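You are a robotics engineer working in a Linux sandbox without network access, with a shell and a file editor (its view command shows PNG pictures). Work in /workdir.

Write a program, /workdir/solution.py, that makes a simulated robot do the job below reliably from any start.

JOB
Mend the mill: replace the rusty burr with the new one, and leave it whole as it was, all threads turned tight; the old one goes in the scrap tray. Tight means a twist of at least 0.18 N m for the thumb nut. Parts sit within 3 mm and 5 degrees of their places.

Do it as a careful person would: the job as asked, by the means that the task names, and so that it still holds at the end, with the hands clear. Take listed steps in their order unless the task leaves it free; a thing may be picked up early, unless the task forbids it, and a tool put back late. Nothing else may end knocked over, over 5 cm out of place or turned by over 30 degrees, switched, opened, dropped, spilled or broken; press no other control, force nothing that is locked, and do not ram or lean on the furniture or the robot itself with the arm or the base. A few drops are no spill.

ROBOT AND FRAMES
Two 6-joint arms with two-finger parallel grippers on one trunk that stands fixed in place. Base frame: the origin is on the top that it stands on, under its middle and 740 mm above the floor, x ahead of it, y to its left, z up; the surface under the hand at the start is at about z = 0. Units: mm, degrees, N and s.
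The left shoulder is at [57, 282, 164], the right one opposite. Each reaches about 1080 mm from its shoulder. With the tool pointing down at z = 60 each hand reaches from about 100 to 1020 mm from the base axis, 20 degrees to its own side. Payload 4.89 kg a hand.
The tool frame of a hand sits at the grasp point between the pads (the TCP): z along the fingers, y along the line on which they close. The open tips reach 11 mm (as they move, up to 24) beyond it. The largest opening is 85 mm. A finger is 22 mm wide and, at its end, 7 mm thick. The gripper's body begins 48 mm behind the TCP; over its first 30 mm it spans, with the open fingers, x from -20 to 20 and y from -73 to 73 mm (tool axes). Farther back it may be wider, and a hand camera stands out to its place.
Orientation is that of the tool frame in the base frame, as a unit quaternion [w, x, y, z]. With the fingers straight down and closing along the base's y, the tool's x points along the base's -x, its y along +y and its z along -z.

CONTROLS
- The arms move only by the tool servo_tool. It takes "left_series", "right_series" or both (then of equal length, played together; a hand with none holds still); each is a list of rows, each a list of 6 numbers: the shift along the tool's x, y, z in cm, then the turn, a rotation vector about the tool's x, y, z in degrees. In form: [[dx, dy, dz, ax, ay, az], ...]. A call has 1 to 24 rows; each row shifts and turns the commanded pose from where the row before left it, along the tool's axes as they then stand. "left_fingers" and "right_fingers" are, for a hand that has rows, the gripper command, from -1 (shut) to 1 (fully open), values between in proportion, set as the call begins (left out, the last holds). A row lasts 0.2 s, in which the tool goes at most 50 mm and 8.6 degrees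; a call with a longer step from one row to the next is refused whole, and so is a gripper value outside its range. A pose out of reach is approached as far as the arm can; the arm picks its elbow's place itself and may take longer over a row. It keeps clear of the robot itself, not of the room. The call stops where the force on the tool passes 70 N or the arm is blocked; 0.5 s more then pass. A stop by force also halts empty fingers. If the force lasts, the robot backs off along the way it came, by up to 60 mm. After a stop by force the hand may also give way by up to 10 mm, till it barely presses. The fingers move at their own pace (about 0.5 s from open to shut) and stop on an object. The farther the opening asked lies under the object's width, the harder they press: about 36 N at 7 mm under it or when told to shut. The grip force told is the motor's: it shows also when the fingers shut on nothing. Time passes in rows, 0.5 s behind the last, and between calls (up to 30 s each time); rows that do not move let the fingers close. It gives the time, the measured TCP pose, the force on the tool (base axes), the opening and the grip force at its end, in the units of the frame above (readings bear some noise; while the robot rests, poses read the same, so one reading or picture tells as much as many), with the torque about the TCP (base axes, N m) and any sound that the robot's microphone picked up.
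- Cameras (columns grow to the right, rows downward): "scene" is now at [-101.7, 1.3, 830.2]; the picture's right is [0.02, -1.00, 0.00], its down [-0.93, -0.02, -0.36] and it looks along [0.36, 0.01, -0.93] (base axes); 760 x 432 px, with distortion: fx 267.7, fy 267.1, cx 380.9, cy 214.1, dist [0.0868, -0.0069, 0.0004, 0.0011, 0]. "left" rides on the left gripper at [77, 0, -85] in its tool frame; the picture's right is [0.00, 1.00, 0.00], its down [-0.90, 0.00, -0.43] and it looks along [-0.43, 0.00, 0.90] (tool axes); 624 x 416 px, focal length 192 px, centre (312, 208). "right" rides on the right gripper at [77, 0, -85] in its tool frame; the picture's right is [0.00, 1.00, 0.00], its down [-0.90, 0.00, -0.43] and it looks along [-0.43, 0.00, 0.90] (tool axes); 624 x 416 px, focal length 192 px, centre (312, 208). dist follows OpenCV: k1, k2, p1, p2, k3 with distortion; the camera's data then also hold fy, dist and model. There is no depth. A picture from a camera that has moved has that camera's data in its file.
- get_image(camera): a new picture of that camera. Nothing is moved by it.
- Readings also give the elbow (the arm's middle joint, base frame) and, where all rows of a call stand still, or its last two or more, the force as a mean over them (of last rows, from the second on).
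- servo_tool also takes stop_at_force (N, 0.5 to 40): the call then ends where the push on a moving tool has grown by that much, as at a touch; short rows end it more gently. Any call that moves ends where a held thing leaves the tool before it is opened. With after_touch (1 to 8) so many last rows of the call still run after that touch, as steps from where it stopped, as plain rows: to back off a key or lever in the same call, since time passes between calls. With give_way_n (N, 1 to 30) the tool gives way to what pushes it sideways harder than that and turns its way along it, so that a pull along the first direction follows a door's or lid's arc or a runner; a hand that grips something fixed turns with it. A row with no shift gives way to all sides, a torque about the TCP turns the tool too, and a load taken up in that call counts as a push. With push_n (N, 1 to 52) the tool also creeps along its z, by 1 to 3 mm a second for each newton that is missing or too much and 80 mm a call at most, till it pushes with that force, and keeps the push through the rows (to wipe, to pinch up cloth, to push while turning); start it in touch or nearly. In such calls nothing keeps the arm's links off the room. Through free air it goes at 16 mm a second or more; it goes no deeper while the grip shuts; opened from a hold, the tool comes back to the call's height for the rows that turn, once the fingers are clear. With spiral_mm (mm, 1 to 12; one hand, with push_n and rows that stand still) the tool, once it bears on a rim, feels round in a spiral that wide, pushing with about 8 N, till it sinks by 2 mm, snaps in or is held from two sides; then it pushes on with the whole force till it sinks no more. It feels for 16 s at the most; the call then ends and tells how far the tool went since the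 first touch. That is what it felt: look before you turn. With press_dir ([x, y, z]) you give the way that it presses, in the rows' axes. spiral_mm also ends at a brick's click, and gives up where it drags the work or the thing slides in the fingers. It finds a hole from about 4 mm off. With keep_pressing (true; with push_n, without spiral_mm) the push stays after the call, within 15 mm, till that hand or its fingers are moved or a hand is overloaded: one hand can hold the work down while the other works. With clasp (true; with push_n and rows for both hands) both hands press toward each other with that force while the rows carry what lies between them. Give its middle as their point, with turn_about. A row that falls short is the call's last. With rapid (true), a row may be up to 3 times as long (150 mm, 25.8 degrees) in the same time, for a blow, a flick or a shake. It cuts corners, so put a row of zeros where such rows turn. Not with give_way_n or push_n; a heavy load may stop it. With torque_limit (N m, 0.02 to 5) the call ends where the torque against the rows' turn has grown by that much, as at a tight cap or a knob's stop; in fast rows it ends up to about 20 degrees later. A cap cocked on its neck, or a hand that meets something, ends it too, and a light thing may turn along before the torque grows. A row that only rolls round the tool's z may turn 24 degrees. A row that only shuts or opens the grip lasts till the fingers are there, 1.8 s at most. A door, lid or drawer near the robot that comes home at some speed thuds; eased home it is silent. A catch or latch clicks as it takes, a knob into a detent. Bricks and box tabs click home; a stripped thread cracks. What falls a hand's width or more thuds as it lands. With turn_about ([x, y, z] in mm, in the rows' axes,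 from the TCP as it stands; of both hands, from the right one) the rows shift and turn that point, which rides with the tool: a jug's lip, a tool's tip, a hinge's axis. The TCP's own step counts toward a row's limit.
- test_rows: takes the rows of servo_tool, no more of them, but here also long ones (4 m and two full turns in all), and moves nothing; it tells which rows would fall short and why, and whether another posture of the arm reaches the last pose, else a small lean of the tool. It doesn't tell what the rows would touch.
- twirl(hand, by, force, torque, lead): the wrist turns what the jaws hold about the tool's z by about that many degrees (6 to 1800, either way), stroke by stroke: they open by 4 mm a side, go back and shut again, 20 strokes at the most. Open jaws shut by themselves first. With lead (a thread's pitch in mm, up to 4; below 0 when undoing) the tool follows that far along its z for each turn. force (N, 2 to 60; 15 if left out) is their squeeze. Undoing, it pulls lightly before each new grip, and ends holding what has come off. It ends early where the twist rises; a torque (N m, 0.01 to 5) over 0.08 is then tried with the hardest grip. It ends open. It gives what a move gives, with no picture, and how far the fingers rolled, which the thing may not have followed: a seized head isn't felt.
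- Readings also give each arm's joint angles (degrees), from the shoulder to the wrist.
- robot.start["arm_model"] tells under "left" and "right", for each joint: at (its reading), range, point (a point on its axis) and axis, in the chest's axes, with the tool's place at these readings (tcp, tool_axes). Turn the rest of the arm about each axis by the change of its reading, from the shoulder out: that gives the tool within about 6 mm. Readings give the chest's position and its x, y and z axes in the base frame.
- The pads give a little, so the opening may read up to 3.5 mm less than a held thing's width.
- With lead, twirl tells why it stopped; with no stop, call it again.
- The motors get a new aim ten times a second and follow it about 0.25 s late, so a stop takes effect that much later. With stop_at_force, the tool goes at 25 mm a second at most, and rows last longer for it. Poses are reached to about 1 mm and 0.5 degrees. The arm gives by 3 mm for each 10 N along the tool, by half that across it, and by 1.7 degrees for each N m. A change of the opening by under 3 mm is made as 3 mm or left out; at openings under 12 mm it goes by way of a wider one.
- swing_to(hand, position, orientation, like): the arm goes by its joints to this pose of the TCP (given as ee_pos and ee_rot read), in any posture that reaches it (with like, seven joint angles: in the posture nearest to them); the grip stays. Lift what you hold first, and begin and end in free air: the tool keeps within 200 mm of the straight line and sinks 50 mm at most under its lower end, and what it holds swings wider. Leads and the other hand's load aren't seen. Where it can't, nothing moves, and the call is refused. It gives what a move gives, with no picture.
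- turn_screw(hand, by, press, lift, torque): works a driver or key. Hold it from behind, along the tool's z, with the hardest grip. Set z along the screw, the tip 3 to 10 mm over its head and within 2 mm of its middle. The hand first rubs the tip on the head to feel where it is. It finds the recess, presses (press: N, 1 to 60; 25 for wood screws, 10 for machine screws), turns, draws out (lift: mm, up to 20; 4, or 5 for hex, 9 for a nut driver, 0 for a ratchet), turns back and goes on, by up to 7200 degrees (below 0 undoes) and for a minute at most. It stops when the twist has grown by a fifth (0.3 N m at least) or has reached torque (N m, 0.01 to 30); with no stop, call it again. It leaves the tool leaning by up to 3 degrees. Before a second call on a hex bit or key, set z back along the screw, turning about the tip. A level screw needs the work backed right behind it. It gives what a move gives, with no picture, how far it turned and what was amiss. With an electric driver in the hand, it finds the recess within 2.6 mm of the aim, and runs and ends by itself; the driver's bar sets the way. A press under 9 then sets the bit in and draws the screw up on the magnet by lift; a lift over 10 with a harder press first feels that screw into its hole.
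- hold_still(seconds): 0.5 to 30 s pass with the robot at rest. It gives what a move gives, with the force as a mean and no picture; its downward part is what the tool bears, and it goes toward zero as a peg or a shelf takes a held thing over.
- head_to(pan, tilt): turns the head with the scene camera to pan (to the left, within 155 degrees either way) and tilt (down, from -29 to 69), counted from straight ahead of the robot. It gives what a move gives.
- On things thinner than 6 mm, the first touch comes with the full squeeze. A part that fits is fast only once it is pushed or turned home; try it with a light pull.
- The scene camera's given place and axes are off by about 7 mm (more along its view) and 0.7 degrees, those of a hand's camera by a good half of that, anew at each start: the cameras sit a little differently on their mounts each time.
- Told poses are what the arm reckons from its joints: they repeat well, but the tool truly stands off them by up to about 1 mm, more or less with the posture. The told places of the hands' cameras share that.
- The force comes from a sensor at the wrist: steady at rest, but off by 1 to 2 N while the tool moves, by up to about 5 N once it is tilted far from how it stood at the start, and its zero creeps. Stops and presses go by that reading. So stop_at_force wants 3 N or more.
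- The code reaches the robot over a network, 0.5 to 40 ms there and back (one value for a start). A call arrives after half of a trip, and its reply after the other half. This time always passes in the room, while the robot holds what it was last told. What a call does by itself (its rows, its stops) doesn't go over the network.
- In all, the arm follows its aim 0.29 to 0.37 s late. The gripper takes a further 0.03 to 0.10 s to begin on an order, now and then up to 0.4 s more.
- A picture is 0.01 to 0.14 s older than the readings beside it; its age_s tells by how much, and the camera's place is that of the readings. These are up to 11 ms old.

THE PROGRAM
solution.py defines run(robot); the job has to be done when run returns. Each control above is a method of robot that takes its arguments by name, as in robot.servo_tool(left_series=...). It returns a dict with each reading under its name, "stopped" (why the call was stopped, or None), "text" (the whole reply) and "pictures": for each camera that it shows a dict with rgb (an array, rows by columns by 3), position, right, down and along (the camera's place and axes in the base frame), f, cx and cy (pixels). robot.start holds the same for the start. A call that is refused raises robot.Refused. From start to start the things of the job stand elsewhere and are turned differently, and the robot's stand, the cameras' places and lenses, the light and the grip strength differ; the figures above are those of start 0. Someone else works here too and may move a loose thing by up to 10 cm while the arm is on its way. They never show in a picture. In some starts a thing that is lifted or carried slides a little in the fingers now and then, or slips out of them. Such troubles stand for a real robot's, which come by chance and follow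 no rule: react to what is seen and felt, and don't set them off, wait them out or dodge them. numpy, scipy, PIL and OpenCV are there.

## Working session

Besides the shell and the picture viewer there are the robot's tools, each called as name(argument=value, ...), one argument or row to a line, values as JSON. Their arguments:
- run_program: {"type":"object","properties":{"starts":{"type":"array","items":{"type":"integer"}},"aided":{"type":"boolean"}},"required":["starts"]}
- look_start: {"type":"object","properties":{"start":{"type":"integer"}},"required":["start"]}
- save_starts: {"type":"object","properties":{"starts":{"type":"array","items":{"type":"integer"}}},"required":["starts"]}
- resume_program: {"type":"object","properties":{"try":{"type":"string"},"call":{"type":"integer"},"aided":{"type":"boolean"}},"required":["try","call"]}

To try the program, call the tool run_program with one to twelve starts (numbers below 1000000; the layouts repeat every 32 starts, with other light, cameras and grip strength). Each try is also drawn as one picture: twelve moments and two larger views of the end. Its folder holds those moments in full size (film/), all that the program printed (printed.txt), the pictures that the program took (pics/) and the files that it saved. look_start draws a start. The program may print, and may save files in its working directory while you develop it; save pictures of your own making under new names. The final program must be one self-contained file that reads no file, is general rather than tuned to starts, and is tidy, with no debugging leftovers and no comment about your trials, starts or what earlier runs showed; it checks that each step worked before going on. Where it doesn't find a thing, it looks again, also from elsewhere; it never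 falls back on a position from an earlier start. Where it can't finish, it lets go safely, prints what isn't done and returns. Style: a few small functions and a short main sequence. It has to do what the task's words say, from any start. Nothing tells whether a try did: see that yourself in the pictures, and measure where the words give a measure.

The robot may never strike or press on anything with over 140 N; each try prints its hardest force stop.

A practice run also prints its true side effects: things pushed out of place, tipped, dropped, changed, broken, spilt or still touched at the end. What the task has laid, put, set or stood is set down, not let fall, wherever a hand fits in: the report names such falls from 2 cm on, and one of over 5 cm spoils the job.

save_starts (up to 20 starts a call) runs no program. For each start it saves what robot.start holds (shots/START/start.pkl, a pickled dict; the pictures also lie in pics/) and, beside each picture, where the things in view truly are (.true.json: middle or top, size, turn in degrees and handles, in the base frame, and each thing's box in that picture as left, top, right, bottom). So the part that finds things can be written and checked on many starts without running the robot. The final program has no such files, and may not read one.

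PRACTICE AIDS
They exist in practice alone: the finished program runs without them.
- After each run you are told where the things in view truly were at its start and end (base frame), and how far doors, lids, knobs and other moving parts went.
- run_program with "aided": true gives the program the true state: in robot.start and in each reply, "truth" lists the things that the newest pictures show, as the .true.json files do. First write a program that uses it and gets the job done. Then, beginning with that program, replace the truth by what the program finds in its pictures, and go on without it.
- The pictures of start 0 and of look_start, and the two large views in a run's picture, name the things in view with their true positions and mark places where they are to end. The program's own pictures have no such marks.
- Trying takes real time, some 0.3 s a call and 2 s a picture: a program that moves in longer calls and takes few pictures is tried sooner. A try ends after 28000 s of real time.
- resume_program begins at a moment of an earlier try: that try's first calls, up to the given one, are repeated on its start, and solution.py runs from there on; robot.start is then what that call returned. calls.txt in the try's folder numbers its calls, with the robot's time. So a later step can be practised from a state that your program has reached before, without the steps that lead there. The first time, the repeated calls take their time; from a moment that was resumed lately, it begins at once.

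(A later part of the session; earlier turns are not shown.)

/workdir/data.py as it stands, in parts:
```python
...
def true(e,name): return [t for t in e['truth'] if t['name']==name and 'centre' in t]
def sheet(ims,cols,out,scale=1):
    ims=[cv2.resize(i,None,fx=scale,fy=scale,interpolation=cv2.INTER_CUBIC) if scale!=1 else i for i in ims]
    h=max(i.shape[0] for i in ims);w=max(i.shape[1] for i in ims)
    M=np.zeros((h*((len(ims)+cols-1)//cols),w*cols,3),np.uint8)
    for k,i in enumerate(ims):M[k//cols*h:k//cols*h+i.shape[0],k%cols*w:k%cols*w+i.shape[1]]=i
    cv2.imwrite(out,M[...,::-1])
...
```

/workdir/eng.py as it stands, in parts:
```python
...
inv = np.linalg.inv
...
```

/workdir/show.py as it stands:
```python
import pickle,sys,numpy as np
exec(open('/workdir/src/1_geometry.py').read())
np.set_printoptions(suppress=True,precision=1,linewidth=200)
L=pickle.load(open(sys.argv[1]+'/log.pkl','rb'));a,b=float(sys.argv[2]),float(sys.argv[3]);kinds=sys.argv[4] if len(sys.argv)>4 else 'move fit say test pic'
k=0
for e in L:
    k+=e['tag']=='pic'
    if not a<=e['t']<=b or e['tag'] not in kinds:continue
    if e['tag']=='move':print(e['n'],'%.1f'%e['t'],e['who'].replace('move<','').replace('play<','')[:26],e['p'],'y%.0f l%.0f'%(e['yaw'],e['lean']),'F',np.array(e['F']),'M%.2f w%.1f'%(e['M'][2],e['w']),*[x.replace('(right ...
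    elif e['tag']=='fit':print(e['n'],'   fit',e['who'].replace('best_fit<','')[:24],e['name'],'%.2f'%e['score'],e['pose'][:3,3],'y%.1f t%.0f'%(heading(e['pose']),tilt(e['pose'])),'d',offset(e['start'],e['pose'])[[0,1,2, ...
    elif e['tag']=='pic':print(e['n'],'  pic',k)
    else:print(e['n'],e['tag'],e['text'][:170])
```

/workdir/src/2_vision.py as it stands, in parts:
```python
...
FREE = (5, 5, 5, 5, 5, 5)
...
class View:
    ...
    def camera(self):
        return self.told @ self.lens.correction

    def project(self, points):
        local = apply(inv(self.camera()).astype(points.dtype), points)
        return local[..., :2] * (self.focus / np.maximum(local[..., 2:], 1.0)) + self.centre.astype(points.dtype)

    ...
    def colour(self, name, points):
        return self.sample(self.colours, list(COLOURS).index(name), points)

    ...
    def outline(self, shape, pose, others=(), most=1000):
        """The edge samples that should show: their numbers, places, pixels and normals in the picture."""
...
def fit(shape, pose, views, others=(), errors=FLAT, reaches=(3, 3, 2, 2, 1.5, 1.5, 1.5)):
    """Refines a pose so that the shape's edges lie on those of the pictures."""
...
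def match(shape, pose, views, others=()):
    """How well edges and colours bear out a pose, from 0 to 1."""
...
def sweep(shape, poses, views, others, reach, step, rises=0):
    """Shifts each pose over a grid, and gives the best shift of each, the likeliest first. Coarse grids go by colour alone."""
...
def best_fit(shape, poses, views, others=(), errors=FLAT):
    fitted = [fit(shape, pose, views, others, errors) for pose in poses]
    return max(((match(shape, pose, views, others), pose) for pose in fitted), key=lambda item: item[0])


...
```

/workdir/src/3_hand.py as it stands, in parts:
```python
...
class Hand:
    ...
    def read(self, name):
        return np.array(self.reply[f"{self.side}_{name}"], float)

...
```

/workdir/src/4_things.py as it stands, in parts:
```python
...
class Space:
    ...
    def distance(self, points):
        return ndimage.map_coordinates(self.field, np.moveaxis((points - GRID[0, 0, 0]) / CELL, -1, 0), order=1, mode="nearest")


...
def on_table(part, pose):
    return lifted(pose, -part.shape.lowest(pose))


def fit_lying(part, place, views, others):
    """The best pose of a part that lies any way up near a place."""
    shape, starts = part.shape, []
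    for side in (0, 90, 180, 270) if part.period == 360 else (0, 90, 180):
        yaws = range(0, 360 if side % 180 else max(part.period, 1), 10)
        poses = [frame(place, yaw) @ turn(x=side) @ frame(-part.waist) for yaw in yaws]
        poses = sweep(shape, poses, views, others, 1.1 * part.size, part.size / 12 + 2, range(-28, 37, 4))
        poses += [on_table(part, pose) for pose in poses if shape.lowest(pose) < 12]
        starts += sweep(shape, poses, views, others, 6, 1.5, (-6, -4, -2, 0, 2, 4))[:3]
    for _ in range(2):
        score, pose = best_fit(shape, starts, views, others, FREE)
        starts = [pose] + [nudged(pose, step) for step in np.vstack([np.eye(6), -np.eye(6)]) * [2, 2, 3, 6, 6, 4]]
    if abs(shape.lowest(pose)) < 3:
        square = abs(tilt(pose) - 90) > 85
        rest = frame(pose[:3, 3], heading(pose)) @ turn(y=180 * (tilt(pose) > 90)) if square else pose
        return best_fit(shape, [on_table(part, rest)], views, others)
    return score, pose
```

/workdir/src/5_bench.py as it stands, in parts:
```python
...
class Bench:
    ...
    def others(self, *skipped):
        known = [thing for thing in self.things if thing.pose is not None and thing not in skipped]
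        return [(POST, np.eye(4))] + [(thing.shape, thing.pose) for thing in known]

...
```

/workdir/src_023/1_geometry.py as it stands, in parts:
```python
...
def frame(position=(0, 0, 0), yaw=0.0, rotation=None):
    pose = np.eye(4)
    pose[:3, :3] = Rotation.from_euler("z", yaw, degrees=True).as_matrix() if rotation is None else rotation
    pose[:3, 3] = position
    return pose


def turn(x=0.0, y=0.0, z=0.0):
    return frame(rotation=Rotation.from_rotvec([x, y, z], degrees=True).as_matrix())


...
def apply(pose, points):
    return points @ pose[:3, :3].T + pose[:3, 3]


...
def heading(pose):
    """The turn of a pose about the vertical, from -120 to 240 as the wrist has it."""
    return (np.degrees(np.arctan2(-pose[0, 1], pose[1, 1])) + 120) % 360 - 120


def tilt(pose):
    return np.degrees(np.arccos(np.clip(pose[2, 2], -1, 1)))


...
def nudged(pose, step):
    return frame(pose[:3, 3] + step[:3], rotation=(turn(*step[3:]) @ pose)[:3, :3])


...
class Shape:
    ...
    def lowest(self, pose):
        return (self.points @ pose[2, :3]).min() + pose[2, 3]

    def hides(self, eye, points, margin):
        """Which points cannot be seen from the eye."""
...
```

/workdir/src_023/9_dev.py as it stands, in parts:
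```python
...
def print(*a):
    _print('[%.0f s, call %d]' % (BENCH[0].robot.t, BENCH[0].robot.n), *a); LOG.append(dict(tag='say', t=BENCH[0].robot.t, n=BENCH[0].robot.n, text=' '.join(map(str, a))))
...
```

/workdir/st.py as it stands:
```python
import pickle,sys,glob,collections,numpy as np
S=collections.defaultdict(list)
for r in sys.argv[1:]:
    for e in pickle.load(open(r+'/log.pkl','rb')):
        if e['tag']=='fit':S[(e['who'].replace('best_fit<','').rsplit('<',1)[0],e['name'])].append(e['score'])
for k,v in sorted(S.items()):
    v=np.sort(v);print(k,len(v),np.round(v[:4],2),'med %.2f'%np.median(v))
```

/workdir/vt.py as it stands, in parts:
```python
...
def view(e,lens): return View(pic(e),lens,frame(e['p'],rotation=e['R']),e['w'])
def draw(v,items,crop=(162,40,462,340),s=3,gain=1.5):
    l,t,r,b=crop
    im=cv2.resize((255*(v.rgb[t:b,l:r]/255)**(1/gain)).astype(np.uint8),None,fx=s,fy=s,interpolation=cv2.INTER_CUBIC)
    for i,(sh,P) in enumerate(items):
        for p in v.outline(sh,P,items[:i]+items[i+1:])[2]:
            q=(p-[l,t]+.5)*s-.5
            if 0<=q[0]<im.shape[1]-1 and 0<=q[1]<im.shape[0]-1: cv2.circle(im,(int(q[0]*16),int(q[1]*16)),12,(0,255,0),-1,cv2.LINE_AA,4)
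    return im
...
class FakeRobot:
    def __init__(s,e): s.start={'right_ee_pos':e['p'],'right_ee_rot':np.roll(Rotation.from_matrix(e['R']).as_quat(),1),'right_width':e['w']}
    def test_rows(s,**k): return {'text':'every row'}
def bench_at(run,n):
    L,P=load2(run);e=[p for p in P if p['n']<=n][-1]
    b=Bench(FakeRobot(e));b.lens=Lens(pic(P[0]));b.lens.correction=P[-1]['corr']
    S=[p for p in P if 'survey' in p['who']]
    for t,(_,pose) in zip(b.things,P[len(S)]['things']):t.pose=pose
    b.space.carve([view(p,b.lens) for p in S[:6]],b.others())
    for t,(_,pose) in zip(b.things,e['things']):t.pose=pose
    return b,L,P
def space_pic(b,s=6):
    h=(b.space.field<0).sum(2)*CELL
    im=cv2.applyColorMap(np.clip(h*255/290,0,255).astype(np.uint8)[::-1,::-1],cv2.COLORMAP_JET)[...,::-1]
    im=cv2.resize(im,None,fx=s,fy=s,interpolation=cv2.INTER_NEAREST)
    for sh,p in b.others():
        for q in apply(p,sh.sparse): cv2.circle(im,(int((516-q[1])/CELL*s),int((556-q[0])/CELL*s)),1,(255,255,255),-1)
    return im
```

```bash
cd /workdir && python3 show.py runs/025_start9 600 950 "fit say pic" | cut -c1-170; cat > t6.py <<'E'
from vt import *
b,L,P=bench_at('runs/025_start9',303)
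ims=[]
for k in (41,42,43,44,52,53,54):
    e=P[k];v=view(e,b.lens)
    t=min(true(e,'thumb nut'),key=lambda t:t['centre'][2])
    c=v.project(np.array([t['centre']],float))[0].astype(int)
    ims.append(draw(v,[],(c[0]-35,c[1]-35,c[0]+35,c[1]+35),5));print(e['n'],t)
sheet(ims,4,'pics/n1.png')
E
python3 t6.py
```

```text
337   pic 50
340   pic 51
344   pic 52
344    fit fit_lying<find_loose<bri thumb nut 0.48 [329.   79.3  24.4] y180.1 t176 d [ 1.  -2.2 23.4  0.2]
344    fit fit_lying<find_loose<bri thumb nut 0.51 [329.2  78.7  24.9] y179.6 t169 d [ 0.1 -0.7  0.5 -0.4]
350   pic 53
350    fit track<approach<fetch thumb nut 0.41 [329.2  78.5  24.9] y-55.8 t169 d [ 0.1 -0.1  0.  -0.1]
362   pic 54
362    fit track<set_down<fetch thumb nut 0.48 [ 326.2 -173.6   12.1] y-60.9 t90 d [-4.4  5.6  0.  -0.8]
368   pic 55
368    fit track<approach<fetch thumb nut 0.40 [ 327.8 -174.8   12.1] y-61.8 t90 d [ 1.6 -1.1  0.  -0.8]
380   pic 56
380    fit track<set_down<fetch thumb nut 0.40 [ 310.  -162.5    0. ] y-43.5 t0 d [-5.   2.8  0.   0.2]
385   pic 57
385    fit track<approach<fetch thumb nut 0.40 [ 310.3 -162.7   -0. ] y-43.4 t0 d [ 0.2 -0.3 -0.   0.1]
389   pic 58
389    fit track<take<fetch thumb nut 0.37 [ 310.1 -164.9   -0. ] y-43.5 t0 d [-0.  -2.2  0.  -0.1]
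394   pic 59
394    fit track<hover<insert mill 0.55 [180.1  85.2   0. ] y-116.4 t0 d [-0.5 -0.3 -0.   0. ]
394    fit measure_hold<hover<inser thumb nut 0.39 [210.9 144.6 122.7] y-56.7 t0 d [-0.   0.   0.1 -0.1]
398 say Trying again: the thumb nut slipped out of the fingers.
405   pic 60
408   pic 61
410   pic 62
410    fit find_loose<bring<run thumb nut 0.15 [210.  143.1 112.4] y-56.0 t2 d [-0.3  0.4  0.5 -0.1]
413   pic 63
415   pic 64
417   pic 65
417    fit fit_lying<find_loose<bri thumb nut 0.54 [204.8 128.1  90.7] y-0.1 t2 d [ 0.9  0.1 -0.3 -0.1]
417    fit fit_lying<find_loose<bri thumb nut 0.59 [205.5 128.1  92.7] y-0.1 t3 d [ 0.8 -0.   2.1  0.1]
421   pic 66
421    fit track<approach<fetch thumb nut 0.51 [204.9 126.7  92.7] y-55.2 t3 d [-0.6 -1.4 -0.  -0.2]
425   pic 67
425    fit track<take<fetch thumb nut 0.50 [199.6 129.3  92.6] y-55.0 t3 d [-2.2  0.3  0.   0.2]
432 say Trying again: the thumb nut did not touch down.
440   pic 68
443   pic 69
445   pic 70
445    fit find_loose<bring<run thumb nut 0.49 [300.7 195.7  -1.5] y11.4 t2 d [ 0.   0.4 -2.  -0. ]
448   pic 71
451   pic 72
455   pic 73
455    fit fit_lying<find_loose<bri thumb nut 0.49 [301.6 197.3   1.1] y-0.3 t2 d [-0.1  0.3 -1.9 -0.3]
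455    fit fit_lying<find_loose<bri thumb nut 0.53 [301.6 197.    0.2] y-5.1 t4 d [-0.  -0.4 -1.  -4.7]
455    fit fit_lying<find_loose<bri thumb nut 0.51 [301.5 197.8  -0. ] y-5.2 t0 d [-0.1  0.8 -0.  -0.1]
461   pic 74
461    fit track<approach<fetch thumb nut 0.40 [302.6 198.4  -0. ] y9.9 t0 d [ 1.1  0.6 -0.   0.1]
465   pic 75
465    fit track<take<fetch thumb nut 0.43 [303.4 198.2   0. ] y9.8 t0 d [ 1.2 -0.4  0.  -0.1]
470   pic 76
470    fit track<hover<insert mill 0.57 [181.1  85.7   0. ] y-116.9 t0 d [ 1.   0.5 -0.  -0.5]
470    fit measure_hold<hover<inser thumb nut 0.42 [209.2 144.4 123.2] y3.6 t0 d [-0.   0.   0.5  0. ]
477 say Trying again: the thumb nut is not on its stud.
483   pic 77
486   pic 78
489   pic 79
489    fit find_loose<bring<run thumb nut 0.08 [209.6 144.3 122.9] y3.6 t2 d [ 0.4 -0.1  0.2 -0. ]
492   pic 80
496   pic 81
499   pic 82
499    fit fit_lying<find_loose<bri thumb nut 0.69 [214.3 201.7   0.2] y0.5 t1 d [-0.2  0.2 -1.8  0.5]
499    fit fit_lying<find_loose<bri thumb nut 0.69 [214.2 201.2   0.2] y1.0 t1 d [-0.1 -0.5 -0.   0.4]
499    fit fit_lying<find_loose<bri thumb nut 0.69 [214.2 201.6   0. ] y0.9 t0 d [ 0.   0.3  0.  -0.1]
503   pic 83
503    fit track<approach<fetch thumb nut 0.79 [214.4 201.9   0. ] y6.3 t0 d [0.2 0.4 0.  0.4]
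507   pic 84
507    fit track<take<fetch thumb nut 0.62 [213.4 201.9  -0. ] y6.2 t0 d [-0.8 -0.1  0.  -0.1]
516   pic 85
516    fit track<set_down<fetch thumb nut 0.61 [301.2 195.4   0. ] y59.1 t0 d [ 1.3 -0.   0.   0.5]
521   pic 86
521    fit track<approach<fetch thumb nut 0.66 [300.3 195.9   0. ] y58.9 t0 d [-1.   0.6  0.  -0.2]
525   pic 87
525    fit track<take<fetch thumb nut 0.74 [299.8 196.4   0. ] y59.2 t0 d [-0.5  0.4  0.   0.4]
530   pic 88
530    fit track<hover<insert mill 0.56 [181.   85.4   0. ] y-116.9 t0 d [-0.  -0.3 -0.  -0.1]
530    fit measure_hold<hover<inser thumb nut 0.70 [211.6 143.9 123.4] y63.5 t0 d [ 0.1 -0.   0.4  0.2]Traceback (most recent call last):
  File "/workdir/t6.py", line 2, in <module>
    b,L,P=bench_at('runs/025_start9',303)
          ~~~~~~~~^^^^^^^^^^^^^^^^^^^^^^^
  File "/workdir/vt.py", line 27, in bench_at
    b=Bench(FakeRobot(e));b.lens=Lens(pic(P[0]));b.lens.correction=P[-1]['corr']
  File "<string>", line 657, in __init__
  File "<string>", line 435, in __init__
  File "<string>", line 438, in read
KeyError: 'right_force'
```

View /workdir/pics/n1.png

```text
The path /workdir/pics/n1.png does not exist. Please provide a valid path.
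```

```bash
cd /workdir && sed -i "s/'right_width':e\['w'\]}/'right_width':e['w'],'right_force':[0,0,0]}/" vt.py && cat > t6.py <<'E'
from vt import *
b,L,P=bench_at('runs/025_start9',303)
ims=[]
for k in (41,42,43,44,49,50,51,52,53,54,55,56,62,63,64,70,71,72,79,80):
    e=P[k];v=view(e,b.lens)
    t=min(true(e,'thumb nut'),key=lambda t:-abs(t['centre'][1]-25))
    c=v.project(np.array([t['centre']],float))[0].astype(int)
    ims.append(draw(v,[],(c[0]-30,c[1]-30,c[0]+30,c[1]+30),5));print(e['n'],t)
sheet(ims,4,'pics/n1.png')
E
python3 t6.py
```

```text
295 {'name': 'thumb nut', 'centre': [247.0, 219.0, 15.0], 'size': [26.0, 26.0, 20.0], 'yaw': -112.0, 'tilt': 134, 'foot_top_z': [-3.0, 34.0]}
299 {'name': 'thumb nut', 'centre': [247.0, 219.0, 15.0], 'size': [26.0, 26.0, 20.0], 'yaw': -112.0, 'tilt': 134, 'foot_top_z': [-3.0, 34.0]}
303 {'name': 'thumb nut', 'centre': [247.0, 219.0, 15.0], 'size': [26.0, 26.0, 20.0], 'yaw': -112.0, 'tilt': 134, 'foot_top_z': [-3.0, 34.0]}
309 {'name': 'thumb nut', 'centre': [247.0, 219.0, 15.0], 'size': [26.0, 26.0, 20.0], 'yaw': -112.0, 'tilt': 134, 'foot_top_z': [-3.0, 34.0]}
337 {'name': 'thumb nut', 'centre': [330.0, 79.0, 12.0], 'size': [26.0, 26.0, 20.0], 'yaw': 46.0, 'tilt': 61, 'foot_top_z': [-6.0, 31.0]}
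340 {'name': 'thumb nut', 'centre': [330.0, 79.0, 12.0], 'size': [26.0, 26.0, 20.0], 'yaw': 46.0, 'tilt': 61, 'foot_top_z': [-6.0, 31.0]}
344 {'name': 'thumb nut', 'centre': [330.0, 79.0, 12.0], 'size': [26.0, 26.0, 20.0], 'yaw': 46.0, 'tilt': 61, 'foot_top_z': [-6.0, 31.0]}
350 {'name': 'thumb nut', 'centre': [330.0, 79.0, 12.0], 'size': [26.0, 26.0, 20.0], 'yaw': 46.0, 'tilt': 61, 'foot_top_z': [-6.0, 31.0]}
362 {'name': 'thumb nut', 'centre': [322.0, -165.0, 10.0], 'size': [26.0, 26.0, 20.0], 'yaw': 49.0, 'tilt': 0, 'foot_top_z': [0.0, 20.0]}
368 {'name': 'thumb nut', 'centre': [322.0, -165.0, 10.0], 'size': [26.0, 26.0, 20.0], 'yaw': 49.0, 'tilt': 0, 'foot_top_z': [0.0, 20.0]}
380 {'name': 'thumb nut', 'centre': [312.0, -164.0, 13.0], 'size': [26.0, 26.0, 20.0], 'yaw': 38.0, 'tilt': 90, 'foot_top_z': [-4.0, 30.0]}
385 {'name': 'thumb nut', 'centre': [312.0, -164.0, 13.0], 'size': [26.0, 26.0, 20.0], 'yaw': 38.0, 'tilt': 90, 'foot_top_z': [-4.0, 30.0]}
413 {'name': 'thumb nut', 'centre': [201.0, 128.0, 116.0], 'size': [26.0, 26.0, 20.0], 'yaw': 156.0, 'tilt': 61, 'foot_top_z': [97.0, 135.0]}
415 {'name': 'thumb nut', 'centre': [201.0, 128.0, 116.0], 'size': [26.0, 26.0, 20.0], 'yaw': 156.0, 'tilt': 61, 'foot_top_z': [97.0, 135.0]}
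417 {'name': 'thumb nut', 'centre': [201.0, 128.0, 116.0], 'size': [26.0, 26.0, 20.0], 'yaw': 156.0, 'tilt': 61, 'foot_top_z': [97.0, 135.0]}
448 {'name': 'thumb nut', 'centre': [301.0, 195.0, 12.0], 'size': [26.0, 26.0, 20.0], 'yaw': -143.0, 'tilt': 61, 'foot_top_z': [-7.0, 31.0]}
451 {'name': 'thumb nut', 'centre': [301.0, 195.0, 12.0], 'size': [26.0, 26.0, 20.0], 'yaw': -143.0, 'tilt': 61, 'foot_top_z': [-7.0, 31.0]}
455 {'name': 'thumb nut', 'centre': [301.0, 195.0, 12.0], 'size': [26.0, 26.0, 20.0], 'yaw': -143.0, 'tilt': 61, 'foot_top_z': [-7.0, 31.0]}
492 {'name': 'thumb nut', 'centre': [215.0, 201.0, 10.0], 'size': [26.0, 26.0, 20.0], 'yaw': -133.0, 'tilt': 0, 'foot_top_z': [0.0, 20.0]}
496 {'name': 'thumb nut', 'centre': [215.0, 201.0, 10.0], 'size': [26.0, 26.0, 20.0], 'yaw': -133.0, 'tilt': 0, 'foot_top_z': [0.0, 20.0]}
```

View /workdir/pics/n1.png

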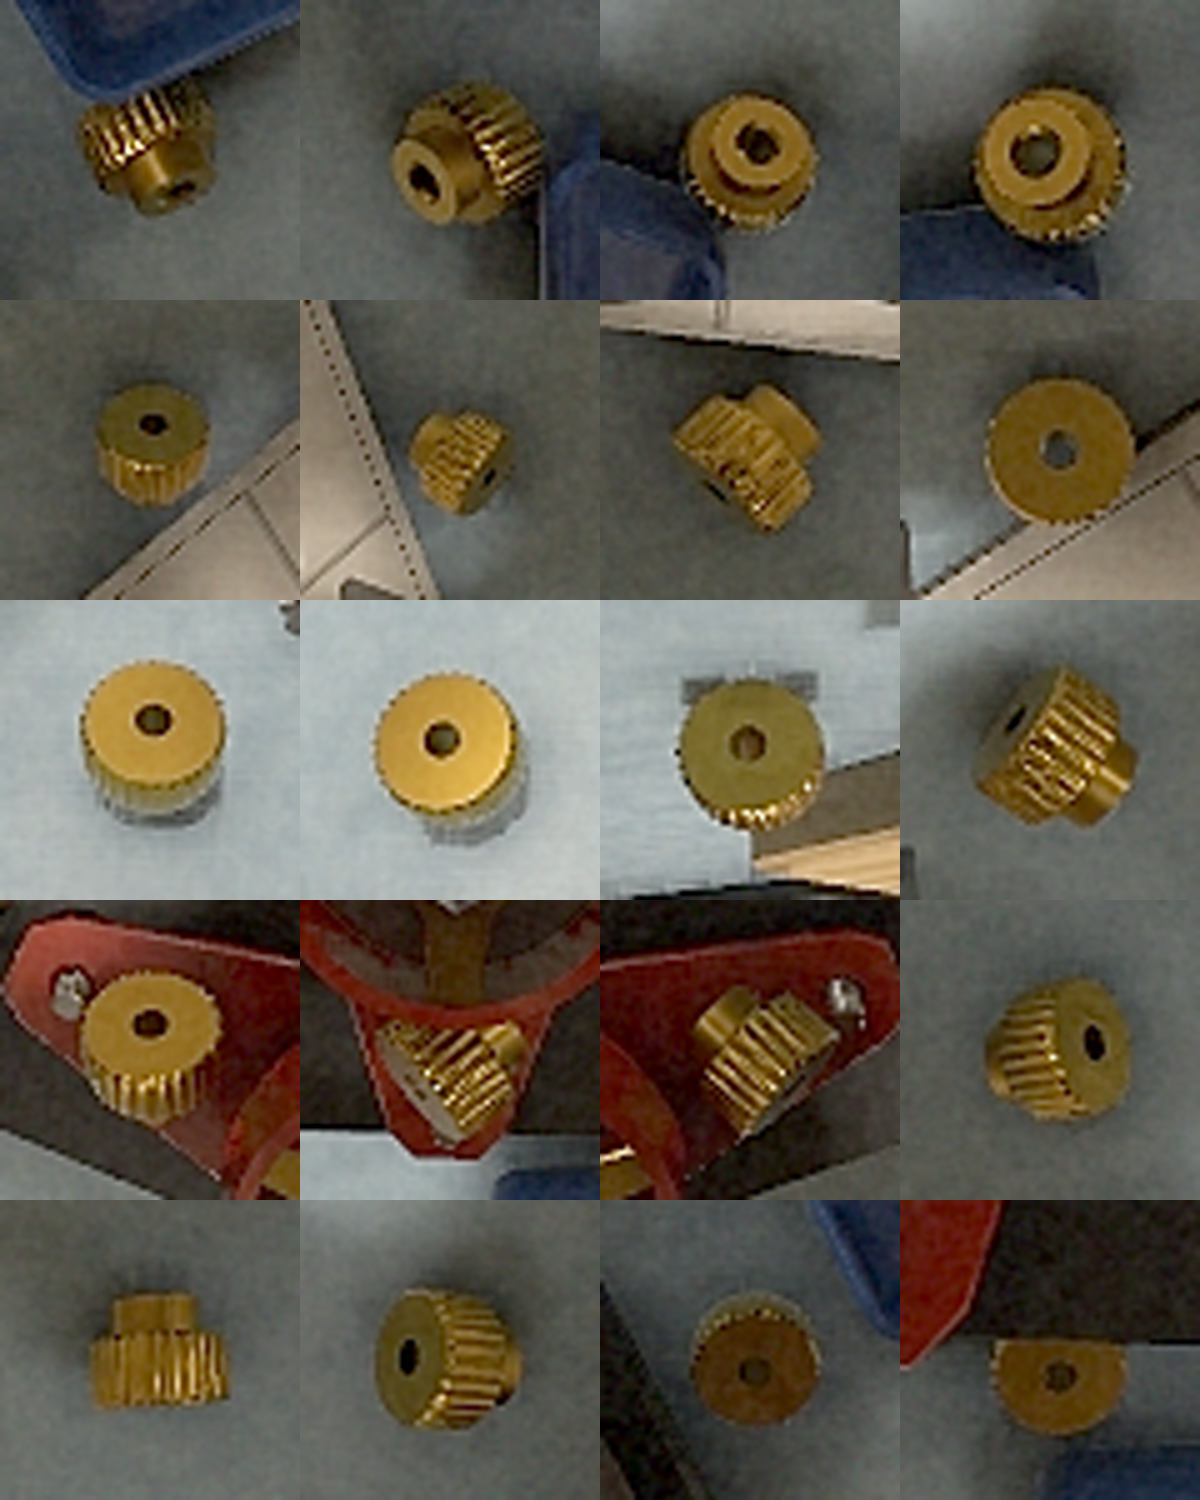

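```bash
cd /workdir && cat > t6.py <<'E'
from vt import *
def fit_lying2(part, place, views, others):
    shape, starts = part.shape, []
    for side in range(0, 360 if part.period == 360 else 181, 30):
        yaws = range(0, 360 if side % 180 else max(part.period, 1), 10)
        poses = [frame(place, yaw) @ turn(x=side) @ frame(-part.waist) for yaw in yaws]
        poses = sweep(shape, poses, views, others, 1.1 * part.size, part.size / 12 + 2, range(-28, 37, 4))
        poses += [on_table(part, pose) for pose in poses if shape.lowest(pose) < 12]
        s = sweep(shape, poses, views, others, 6, 1.5, (-6, -4, -2, 0, 2, 4))[:3]
        sc,p=best_fit(shape,s,views,others,FREE);print('   ',side,'%.2f'%sc,apply(p,np.array([0,0,10.])).round(1),'t%.0f'%tilt(p))
        starts+=s
    for _ in range(2):
        score, pose = best_fit(shape, starts, views, others, FREE)
        starts = [pose] + [nudged(pose, step) for step in np.vstack([np.eye(6), -np.eye(6)]) * [2, 2, 3, 6, 6, 4]]
    return score,pose
for n in (303,344,417,455,499):
    b,L,P=bench_at('runs/025_start9',n)
    E=[p for p in P if p['n']<=n][-3:];V=[view(e,b.lens) for e in E]
    t=min(true(E[0],'thumb nut'),key=lambda t:-abs(t['centre'][1]-25));part=[x for x in b.nuts if x.pose is None][0]
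    t0=time.time();sc,p=fit_lying2(part,np.array(t['centre'])+[3,-2,3],V,b.others(part))
    print(n,t['centre'],t['tilt'],'->','%.2f'%sc,apply(p,np.array([0,0,10.])).round(1),'t%.0f'%tilt(p),'%.1fs'%(time.time()-t0))
E
python3 t6.py; python3 st.py runs/025_start* 2>&1 | tail -40
```

```text
    0 0.56 [245.6 220.2  10.1] t5
    30 0.50 [244.6 219.9  12.3] t32
    60 0.51 [246.3 220.1  15.1] t60
    90 0.51 [245.7 219.8  15.1] t89
    120 0.58 [245.8 220.1  16.1] t128
    150 0.62 [247.  220.1  14.2] t146
    180 0.47 [247.  220.4  14.3] t179
303 [247.0, 219.0, 15.0] 134 -> 0.67 [246.4 220.5  14.9] t137 20.3s
    0 0.47 [329.4  80.8   8.7] t4
    30 0.53 [330.1  79.3  11.5] t29
    60 0.65 [329.7  79.6  12.4] t61
    90 0.44 [331.1  78.6  11.9] t89
    120 0.48 [329.3  79.3  14.8] t120
    150 0.45 [329.6  79.3  12.3] t150
    180 0.44 [329.2  80.5  14.3] t178
344 [330.0, 79.0, 12.0] 61 -> 0.65 [329.8  79.6  12.2] t61 23.0s
    0 0.58 [205.1 128.3 102. ] t1
    30 0.56 [206.2 124.2  99. ] t29
    60 0.57 [200.  129.5 114.6] t60
    90 0.53 [202.7 129.7 108.9] t89
    120 0.51 [202.8 127.9 108. ] t122
    150 0.50 [200.7 131.4 116.5] t151
    180 0.46 [204.7 128.3 110. ] t177
417 [201.0, 128.0, 116.0] 61 -> 0.58 [205.3 128.3 102. ] t3 15.0s
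    0 0.49 [301.7 197.6  11. ] t1
    30 0.48 [301.2 198.1  11. ] t29
    60 0.68 [300.1 195.4  12.3] t61
    90 0.48 [298.1 198.   10.8] t91
    120 0.46 [298.3 196.3  14.8] t119
    150 0.46 [300.1 196.2  13. ] t152
    180 0.45 [301.9 197.1  14.2] t178
455 [301.0, 195.0, 12.0] 61 -> 0.69 [300.3 195.4  12.3] t61 19.4s
    0 0.68 [214.3 201.1  10.5] t2
    30 0.49 [214.8 199.9  12.8] t28
    60 0.40 [217.1 202.2  12.3] t59
    90 0.41 [213.9 201.2  15.6] t89
    120 0.39 [212.3 199.2  16. ] t118
    150 0.38 [214.9 201.9  17.4] t148
    180 0.45 [214.4 201.2  17.3] t177
499 [215.0, 201.0, 10.0] 0 -> 0.69 [213.8 201.1  10.1] t3 18.5s
('find_stack<survey', 'block') 48 [0.1  0.1  0.13 0.13] med 0.31
('find_stack<survey', 'hopper') 48 [0.06 0.06 0.06 0.06] med 0.11
('find_stack<survey', 'mill') 48 [0.01 0.02 0.03 0.03] med 0.06
('find_stack<survey', 'new burr') 48 [0.   0.   0.01 0.02] med 0.11
('find_stack<survey', 'scrap tray') 12 [0.36 0.36 0.37 0.41] med 0.46
('fit_crank<bring', 'crank') 34 [0.5  0.5  0.5  0.52] med 0.57
('fit_lying<find_loose', 'hopper') 16 [0.48 0.5  0.5  0.5 ] med 0.74
('fit_lying<find_loose', 'thumb nut') 22 [0.48 0.49 0.51 0.51] med 0.55
('fit_standing<find_stack', 'block') 48 [0.09 0.1  0.12 0.12] med 0.27
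('fit_standing<find_stack', 'hopper') 48 [0.06 0.06 0.06 0.06] med 0.11
('fit_standing<find_stack', 'scrap tray') 12 [0.35 0.36 0.37 0.4 ] med 0.46
('measure_hold<hover', 'crank') 10 [0.19 0.52 0.57 0.63] med 0.64
('measure_hold<hover', 'hopper') 20 [0.53 0.54 0.58 0.59] med 0.70
('measure_hold<hover', 'new burr') 23 [0.43 0.45 0.51 0.51] med 0.60
('measure_hold<hover', 'thumb nut') 23 [0.39 0.4  0.42 0.46] med 0.53
('survey<run', 'crank') 12 [0.46 0.47 0.49 0.51] med 0.62
('survey<run', 'hopper') 48 [0.3  0.31 0.35 0.37] med 0.50
('track<approach', 'crank') 47 [0.53 0.55 0.55 0.55] med 0.67
('track<approach', 'hopper') 51 [0.46 0.49 0.5  0.53] med 0.73
('track<approach', 'mill') 82 [0.48 0.48 0.53 0.54] med 0.69
('track<approach', 'new burr') 13 [0.48 0.49 0.51 0.52] med 0.54
('track<approach', 'rusty burr') 11 [0.61 0.67 0.73 0.74] med 0.78
('track<approach', 'thumb nut') 53 [0.02 0.02 0.39 0.39] med 0.56
('track<check_seated', 'hopper') 10 [0.49 0.5  0.52 0.63] med 0.67
('track<check_seated', 'mill') 41 [0.49 0.49 0.53 0.54] med 0.65
('track<check_seated', 'new burr') 11 [0.61 0.62 0.64 0.65] med 0.75
('track<check_seated', 'thumb nut') 20 [0.37 0.4  0.43 0.45] med 0.54
('track<discard', 'scrap tray') 11 [0.41 0.43 0.43 0.43] med 0.44
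('track<hover', 'mill') 76 [0.4  0.45 0.47 0.48] med 0.62
('track<look_from_both_sides', 'mill') 53 [0.5  0.5  0.51 0.51] med 0.55
('track<set_down', 'crank') 12 [0.58 0.66 0.66 0.67] med 0.70
('track<set_down', 'hopper') 41 [0.55 0.58 0.58 0.59] med 0.73
('track<set_down', 'rusty burr') 11 [0.59 0.6  0.61 0.62] med 0.66
('track<set_down', 'thumb nut') 25 [0.4  0.47 0.47 0.48] med 0.60
('track<survey', 'hopper') 12 [0.5  0.53 0.55 0.58] med 0.66
('track<take', 'crank') 38 [0.37 0.41 0.44 0.44] med 0.63
('track<take', 'hopper') 51 [0.43 0.46 0.47 0.51] med 0.68
('track<take', 'new burr') 11 [0.33 0.37 0.46 0.46] med 0.47
('track<take', 'rusty burr') 11 [0.48 0.52 0.56 0.58] med 0.70
('track<take', 'thumb nut') 48 [0.37 0.39 0.43 0.43] med 0.59
```

```bash
cd /workdir && cat > t6.py <<'E'
from vt import *
def spill(part,pose,views,k=0.2):
    out=[]
    for view in views:
        eye=apply(inv(pose),view.camera()[:3,3])
        beyond=part.shape.points+k*4*(part.shape.points-part.shape.inner)
        beyond=beyond[~part.shape.hides(eye,2*beyond-eye,1)]
        out.append(view.colour(part.colour,apply(pose,beyond)))
    return np.concatenate(out).mean()
def fit_lying2(part, place, views, others):
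    shape, starts = part.shape, []
    for side in range(0, 360 if part.period == 360 else 181, 30):
        yaws = range(0, 360 if side % 180 else max(part.period, 1), 15)
        poses = [frame(place, yaw) @ turn(x=side) @ frame(-part.waist) for yaw in yaws]
        poses = sweep(shape, poses, views, others, 1.1 * part.size, part.size / 12 + 2, range(-28, 37, 4))
        poses += [on_table(part, pose) for pose in poses if shape.lowest(pose) < 12]
        s = sweep(shape, poses, views, others, 6, 1.5, (-6, -4, -2, 0, 2, 4))[:3]
        sc,p=best_fit(shape,s,views,others,FREE)
        inside=(np.min([sh.distance(apply(inv(q)@p,shape.points)) for sh,q in others],0)<-1).mean()
        print('   ',side,'%.2f'%sc,apply(p,np.array([0,0,10.])).round(1),'t%.0f'%tilt(p),'spill %.2f %.2f inside %.2f'%(spill(part,p,views),spill(part,p,views,.12),inside))
        starts+=s
    return sc,p
for n in (303,344,417,455,499):
    b,L,P=bench_at('runs/025_start9',n)
    E=[p for p in P if p['n']<=n][-3:];V=[view(e,b.lens) for e in E]
    t=min(true(E[0],'thumb nut'),key=lambda t:-abs(t['centre'][1]-25));part=[x for x in b.nuts if x.pose is None][0]
    t0=time.time();sc,p=fit_lying2(part,np.array(t['centre'])+[3,-2,3],V,b.others(part))
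    print(n,t['centre'],t['tilt'],'%.1fs'%(time.time()-t0))
E
python3 t6.py
```

```text
    0 0.56 [245.6 220.2  10.1] t5 spill 0.00 0.03 inside 0.00
    30 0.55 [244.3 219.3  12.1] t31 spill 0.00 0.01 inside 0.00
    60 0.52 [246.3 220.   15. ] t59 spill 0.02 0.04 inside 0.00
    90 0.48 [245.5 219.2  13.2] t90 spill 0.03 0.03 inside 0.00
    120 0.55 [245.5 220.3  16. ] t126 spill 0.00 0.01 inside 0.00
    150 0.60 [247.1 220.1  14.3] t147 spill 0.01 0.05 inside 0.00
    180 0.47 [247.  220.4  14.3] t179 spill 0.07 0.13 inside 0.00
303 [247.0, 219.0, 15.0] 134 12.2s
    0 0.47 [329.4  80.8   8.7] t4 spill 0.02 0.15 inside 0.00
    30 0.51 [330.   79.4  11.7] t28 spill 0.03 0.08 inside 0.00
    60 0.64 [330.1  80.   11.6] t60 spill 0.02 0.04 inside 0.00
    90 0.47 [330.9  77.8  10. ] t84 spill 0.05 0.12 inside 0.00
    120 0.45 [328.9  79.2  14.5] t118 spill 0.04 0.06 inside 0.00
    150 0.45 [329.4  79.3  13.1] t150 spill 0.01 0.04 inside 0.00
    180 0.44 [329.2  80.5  14.3] t178 spill 0.01 0.07 inside 0.00
344 [330.0, 79.0, 12.0] 61 10.5s
    0 0.58 [205.1 128.3 102. ] t1 spill 0.18 0.20 inside 0.08
    30 0.58 [200.6 130.3 104. ] t30 spill 0.18 0.21 inside 0.06
    60 0.57 [200.  129.5 114.6] t60 spill 0.06 0.08 inside 0.00
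    90 0.50 [201.7 129.6 109.3] t92 spill 0.14 0.15 inside 0.06
    120 0.53 [202.8 126.7 106.7] t119 spill 0.21 0.21 inside 0.04
    150 0.50 [202.8 130.  111.6] t151 spill 0.12 0.12 inside 0.03
    180 0.46 [204.7 128.3 110. ] t177 spill 0.18 0.21 inside 0.04
417 [201.0, 128.0, 116.0] 61 9.1s
    0 0.49 [301.7 197.6  11. ] t1 spill 0.07 0.17 inside 0.00
    30 0.48 [301.2 198.1  11. ] t29 spill 0.03 0.12 inside 0.00
    60 0.68 [300.1 195.4  12.3] t61 spill 0.00 0.00 inside 0.00
    90 0.47 [298.  197.7  11.6] t92 spill 0.07 0.12 inside 0.00
    120 0.44 [298.7 196.3  14.3] t119 spill 0.10 0.13 inside 0.00
    150 0.46 [299.8 196.2  13.9] t152 spill 0.03 0.09 inside 0.00
    180 0.45 [301.9 197.1  14.2] t178 spill 0.04 0.13 inside 0.00
455 [301.0, 195.0, 12.0] 61 10.2s
    0 0.68 [214.3 201.1  10.5] t2 spill 0.00 0.00 inside 0.00
    30 0.48 [214.7 199.9  13.1] t28 spill 0.00 0.00 inside 0.00
    60 0.40 [213.  202.4  15.4] t59 spill 0.01 0.03 inside 0.00
    90 0.45 [214.6 203.1  16. ] t87 spill 0.01 0.01 inside 0.00
    120 0.42 [216.6 200.3  16.5] t117 spill 0.02 0.01 inside 0.00
    150 0.41 [213.8 201.6  16.4] t154 spill 0.00 0.02 inside 0.00
    180 0.45 [214.4 201.2  17.3] t177 spill 0.00 0.00 inside 0.00
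499 [215.0, 201.0, 10.0] 0 9.5s
```

```bash
cd /workdir && cat > sub.py <<'E'
def sub(f,old,new,count=1):
    p='/workdir/src/'+f;s=open(p).read()
    assert s.count(old)==count,(f,s.count(old),old[:60])
    open(p,'w').write(s.replace(old,new))
E
cp -r src src_025 && python3 - <<'E'
from sub import sub
sub('4_things.py','''def fit_lying(part, place, views, others):
    """The best pose of a part that lies any way up near a place."""
    shape, starts = part.shape, []
    for side in (0, 90, 180, 270) if part.period == 360 else (0, 90, 180):
        yaws = range(0, 360 if side % 180 else max(part.period, 1), 10)
''','''def overflow(part, pose, views):
    """How much of a part's colour shows just outside its outline."""
    beyond, shares = 1.5 * part.shape.points - 0.5 * part.shape.inner, []
    for view in views:
        eye = apply(inv(pose), view.camera()[:3, 3])
        shares.append(view.colour(part.colour, apply(pose, beyond[~part.shape.hides(eye, 2 * beyond - eye, 1)])))
    return np.concatenate(shares).mean()


def fit_lying(part, place, views, others):
    """The best pose of a part that lies any way up near a place."""
    shape, starts = part.shape, []
    for side in range(0, 360 if part.period == 360 else 181, 30):
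        yaws = range(0, 360 if side % 180 else max(part.period, 1), 10 if part.period else 15)
''')
sub('4_things.py','''        score, pose = best_fit(shape, starts, views, others, FREE)
        starts = [pose] +''','''        fitted = [fit(shape, start, views, others, FREE) for start in starts]
        pose = max(fitted, key=lambda pose: match(shape, pose, views, others) * (1 - overflow(part, pose, views)))
        starts = [pose] +''')
sub('4_things.py','''    if abs(shape.lowest(pose)) < 3:
        square = abs(tilt(pose) - 90) > 85
        rest = frame(pose[:3, 3], heading(pose)) @ turn(y=180 * (tilt(pose) > 90)) if square else pose
        return best_fit(shape, [on_table(part, rest)], views, others)
    return score, pose
''','''    if abs(shape.lowest(pose)) < 3:
        square = abs(tilt(pose) - 90) > 84
        pose = on_table(part, frame(pose[:3, 3], heading(pose)) @ turn(y=180 * (tilt(pose) > 90)) if square else pose)
    return best_fit(shape, [pose], views, others)
''')
E
python3 show.py runs/025_start10 150 330 "say test pic fit" | cut -c1-200 | head -60; cat > t7.py <<'E'
from vt import *
b,L,P=bench_at('runs/025_start10',270)
for t in b.things:print(t.name,None if t.pose is None else (t.pose[:3,3].round(0),round(heading(t.pose))))
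sheet([space_pic(b)],1,'pics/sp.png')
E
python3 t7.py
```

```text
81   pic 12
81    fit track<set_down<park thumb nut 0.65 [299.2 164.   -0. ] y-59.8 t0 d [ 0.4 -1.3 -0.   0.1]
84   pic 13
84    fit track<approach<fetch mill 0.70 [182.9  79.5   0. ] y-77.6 t0 d [ 1.  -1.1  0.  -0.4]
84    fit track<approach<fetch thumb nut 0.63 [168.7 144.4 104. ] y-77.8 t0 d [-0.1  0.4 -0.  -0.2]
88   pic 14
88    fit track<take<fetch thumb nut 0.65 [168.8 144.6 104. ] y-77.7 t0 d [-0.3  0.1 -0.   0.1]
129   pic 15
129    fit track<set_down<park thumb nut 0.72 [345.2 374.4  -0. ] y0.6 t0 d [ 0.4 -0.7 -0.   0.2]
132   pic 16
132    fit track<approach<fetch mill 0.74 [182.4  79.8   0. ] y-77.5 t0 d [-0.6  0.3  0.   0.1]
132    fit track<approach<fetch hopper 0.77 [182.5  80.  100. ] y-77.6 t0 d [ 0.2  0.2  0.  -0.1]
136   pic 17
136    fit track<take<fetch hopper 0.80 [182.8  80.  100. ] y-77.6 t0 d [ 0.1 -0.   0.  -0. ]
138 test right hand would fall short: row 4, 5 (row 4: joint 3 at its end (1 is at the shoulder); short by 49.0 mm and 1.0 degrees; no clear posture reaches the last pose from her
139 test right hand would fall short: row 4, 5 (row 4: joint 3 at its end (1 is at the shoulder); short by 48.0 mm and 9.0 degrees; another posture of the arm reaches the last pos
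140 test right hand would fall short: row 5, 6 (row 5: joint 3 at its end (1 is at the shoulder); short by 50.0 mm and 13.0 degrees; no clear posture reaches the last pose from he
141 test right hand would fall short: row 4, 5 (row 4: joint 3 at its end (1 is at the shoulder); short by 49.0 mm and 2.0 degrees; no clear posture reaches the last pose from her
142 test right hand would fall short: row 4, 5 (row 4: joint 3 at its end (1 is at the shoulder); short by 48.0 mm and 5.0 degrees; no clear posture reaches the last pose from her
143 test right hand would fall short: row 5, 6 (row 5: joint 3 at its end (1 is at the shoulder); short by 45.0 mm and 12.0 degrees; another posture of the arm reaches the last po
144 test right hand would fall short: row 6, 7 (row 6: joint 3 at its end (1 is at the shoulder); short by 51.0 mm and 15.0 degrees; no clear posture reaches the last pose from he
145 test right hand would fall short: row 4, 5 (row 4: joint 3 at its end (1 is at the shoulder); short by 44.0 mm and 8.0 degrees; another posture of the arm reaches the last pos
146 test right hand would fall short: row 7, 8 (row 7: joint 3 at its end (1 is at the shoulder); short by 50.0 mm and 20.0 degrees; no clear posture reaches the last pose from he
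147 test right hand would fall short: row 4, 5 (row 4: joint 3 at its end (1 is at the shoulder); short by 44.0 mm and 2.0 degrees; another posture of the arm reaches the last pos
148 test right hand would fall short: row 7, 8 (row 7: joint 3 at its end (1 is at the shoulder); short by 44.0 mm and 17.0 degrees; another posture of the arm reaches the last po
149 test right hand would fall short: row 4, 5 (row 4: joint 3 at its end (1 is at the shoulder); short by 35.0 mm and 1.0 degrees; another posture of the arm reaches the last pos
150 test right hand would fall short: row 4, 5 (row 4: joint 3 at its end (1 is at the shoulder); short by 44.0 mm and 1.0 degrees; another posture of the arm reaches the last pos
151 test right hand would fall short: row 4, 5 (row 4: joint 3 at its end (1 is at the shoulder); short by 39.0 mm and 2.0 degrees; another posture of the arm reaches the last pos
152 test right hand would fall short: row 7, 8 (row 7: joint 3 at its end (1 is at the shoulder); short by 39.0 mm and 16.0 degrees; another posture of the arm reaches the last po
153 test right hand would fall short: row 5, 6 (row 5: joint 3 at its end (1 is at the shoulder); short by 39.0 mm and 10.0 degrees; another posture of the arm reaches the last po
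154 test right hand would fall short: row 4, 5 (row 4: joint 3 at its end (1 is at the shoulder); short by 44.0 mm and 5.0 degrees; another posture of the arm reaches the last pos
155 test right hand would fall short: row 6, 7 (row 6: joint 3 at its end (1 is at the shoulder); short by 43.0 mm and 14.0 degrees; another posture of the arm reaches the last po
156 test right hand would fall short: row 4, 5 (row 4: joint 3 at its end (1 is at the shoulder); short by 39.0 mm and 7.0 degrees; another posture of the arm reaches the last pos
157 test right hand would fall short: row 4, 5 (row 4: joint 3 at its end (1 is at the shoulder); short by 35.0 mm and 4.0 degrees; another posture of the arm reaches the last pos
158 test right hand would fall short: row 6, 7 (row 6: joint 3 at its end (1 is at the shoulder); short by 36.0 mm and 12.0 degrees; another posture of the arm reaches the last po
166   pic 18
166    fit track<set_down<park hopper 0.75 [360.3 283.7  -0. ] y239.8 t0 d [ 0.2 -0.3 -0.   0.1]
169   pic 19
169    fit track<approach<fetch mill 0.82 [182.3  79.8   0. ] y-77.5 t0 d [-0.1  0.   0.   0. ]
169    fit track<approach<fetch rusty burr 0.81 [182.4  79.3  78. ] y-77.9 t0 d [ 0.1 -0.5 -0.  -0.4]
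173   pic 20
173    fit track<take<fetch rusty burr 0.78 [182.4  79.4  78. ] y-77.9 t0 d [-0.2  0.   0.   0. ]
178   pic 21
178    fit track<discard<bring scrap tray 0.51 [230.9 284.5   0. ] y97.8 t0 d [ 1.5 -0.4  0.   0.4]
184   pic 22
184    fit track<set_down<discard rusty burr 0.75 [228.2 284.4   4. ] y7.6 t0 d [-1.1 -0.8 -0.  -0. ]
mill (array([182.,  80.,   0.]), -78)
shaft (array([182.,  80.,   0.]), -77)
scrap tray (array([231., 285.,   0.]), 98)
block (array([ 225., -130.,    0.]), 65)
crank (array([121., -75.,   0.]), -90)
hopper (array([390., 435.,  -0.]), -60)
thumb nut (array([299., 164.,  -0.]), -60)
thumb nut (array([345., 374.,  -0.]), 1)
rusty burr (array([228., 284.,   4.]), 8)
new burr (array([183.,  79.,  78.]), 103)
```

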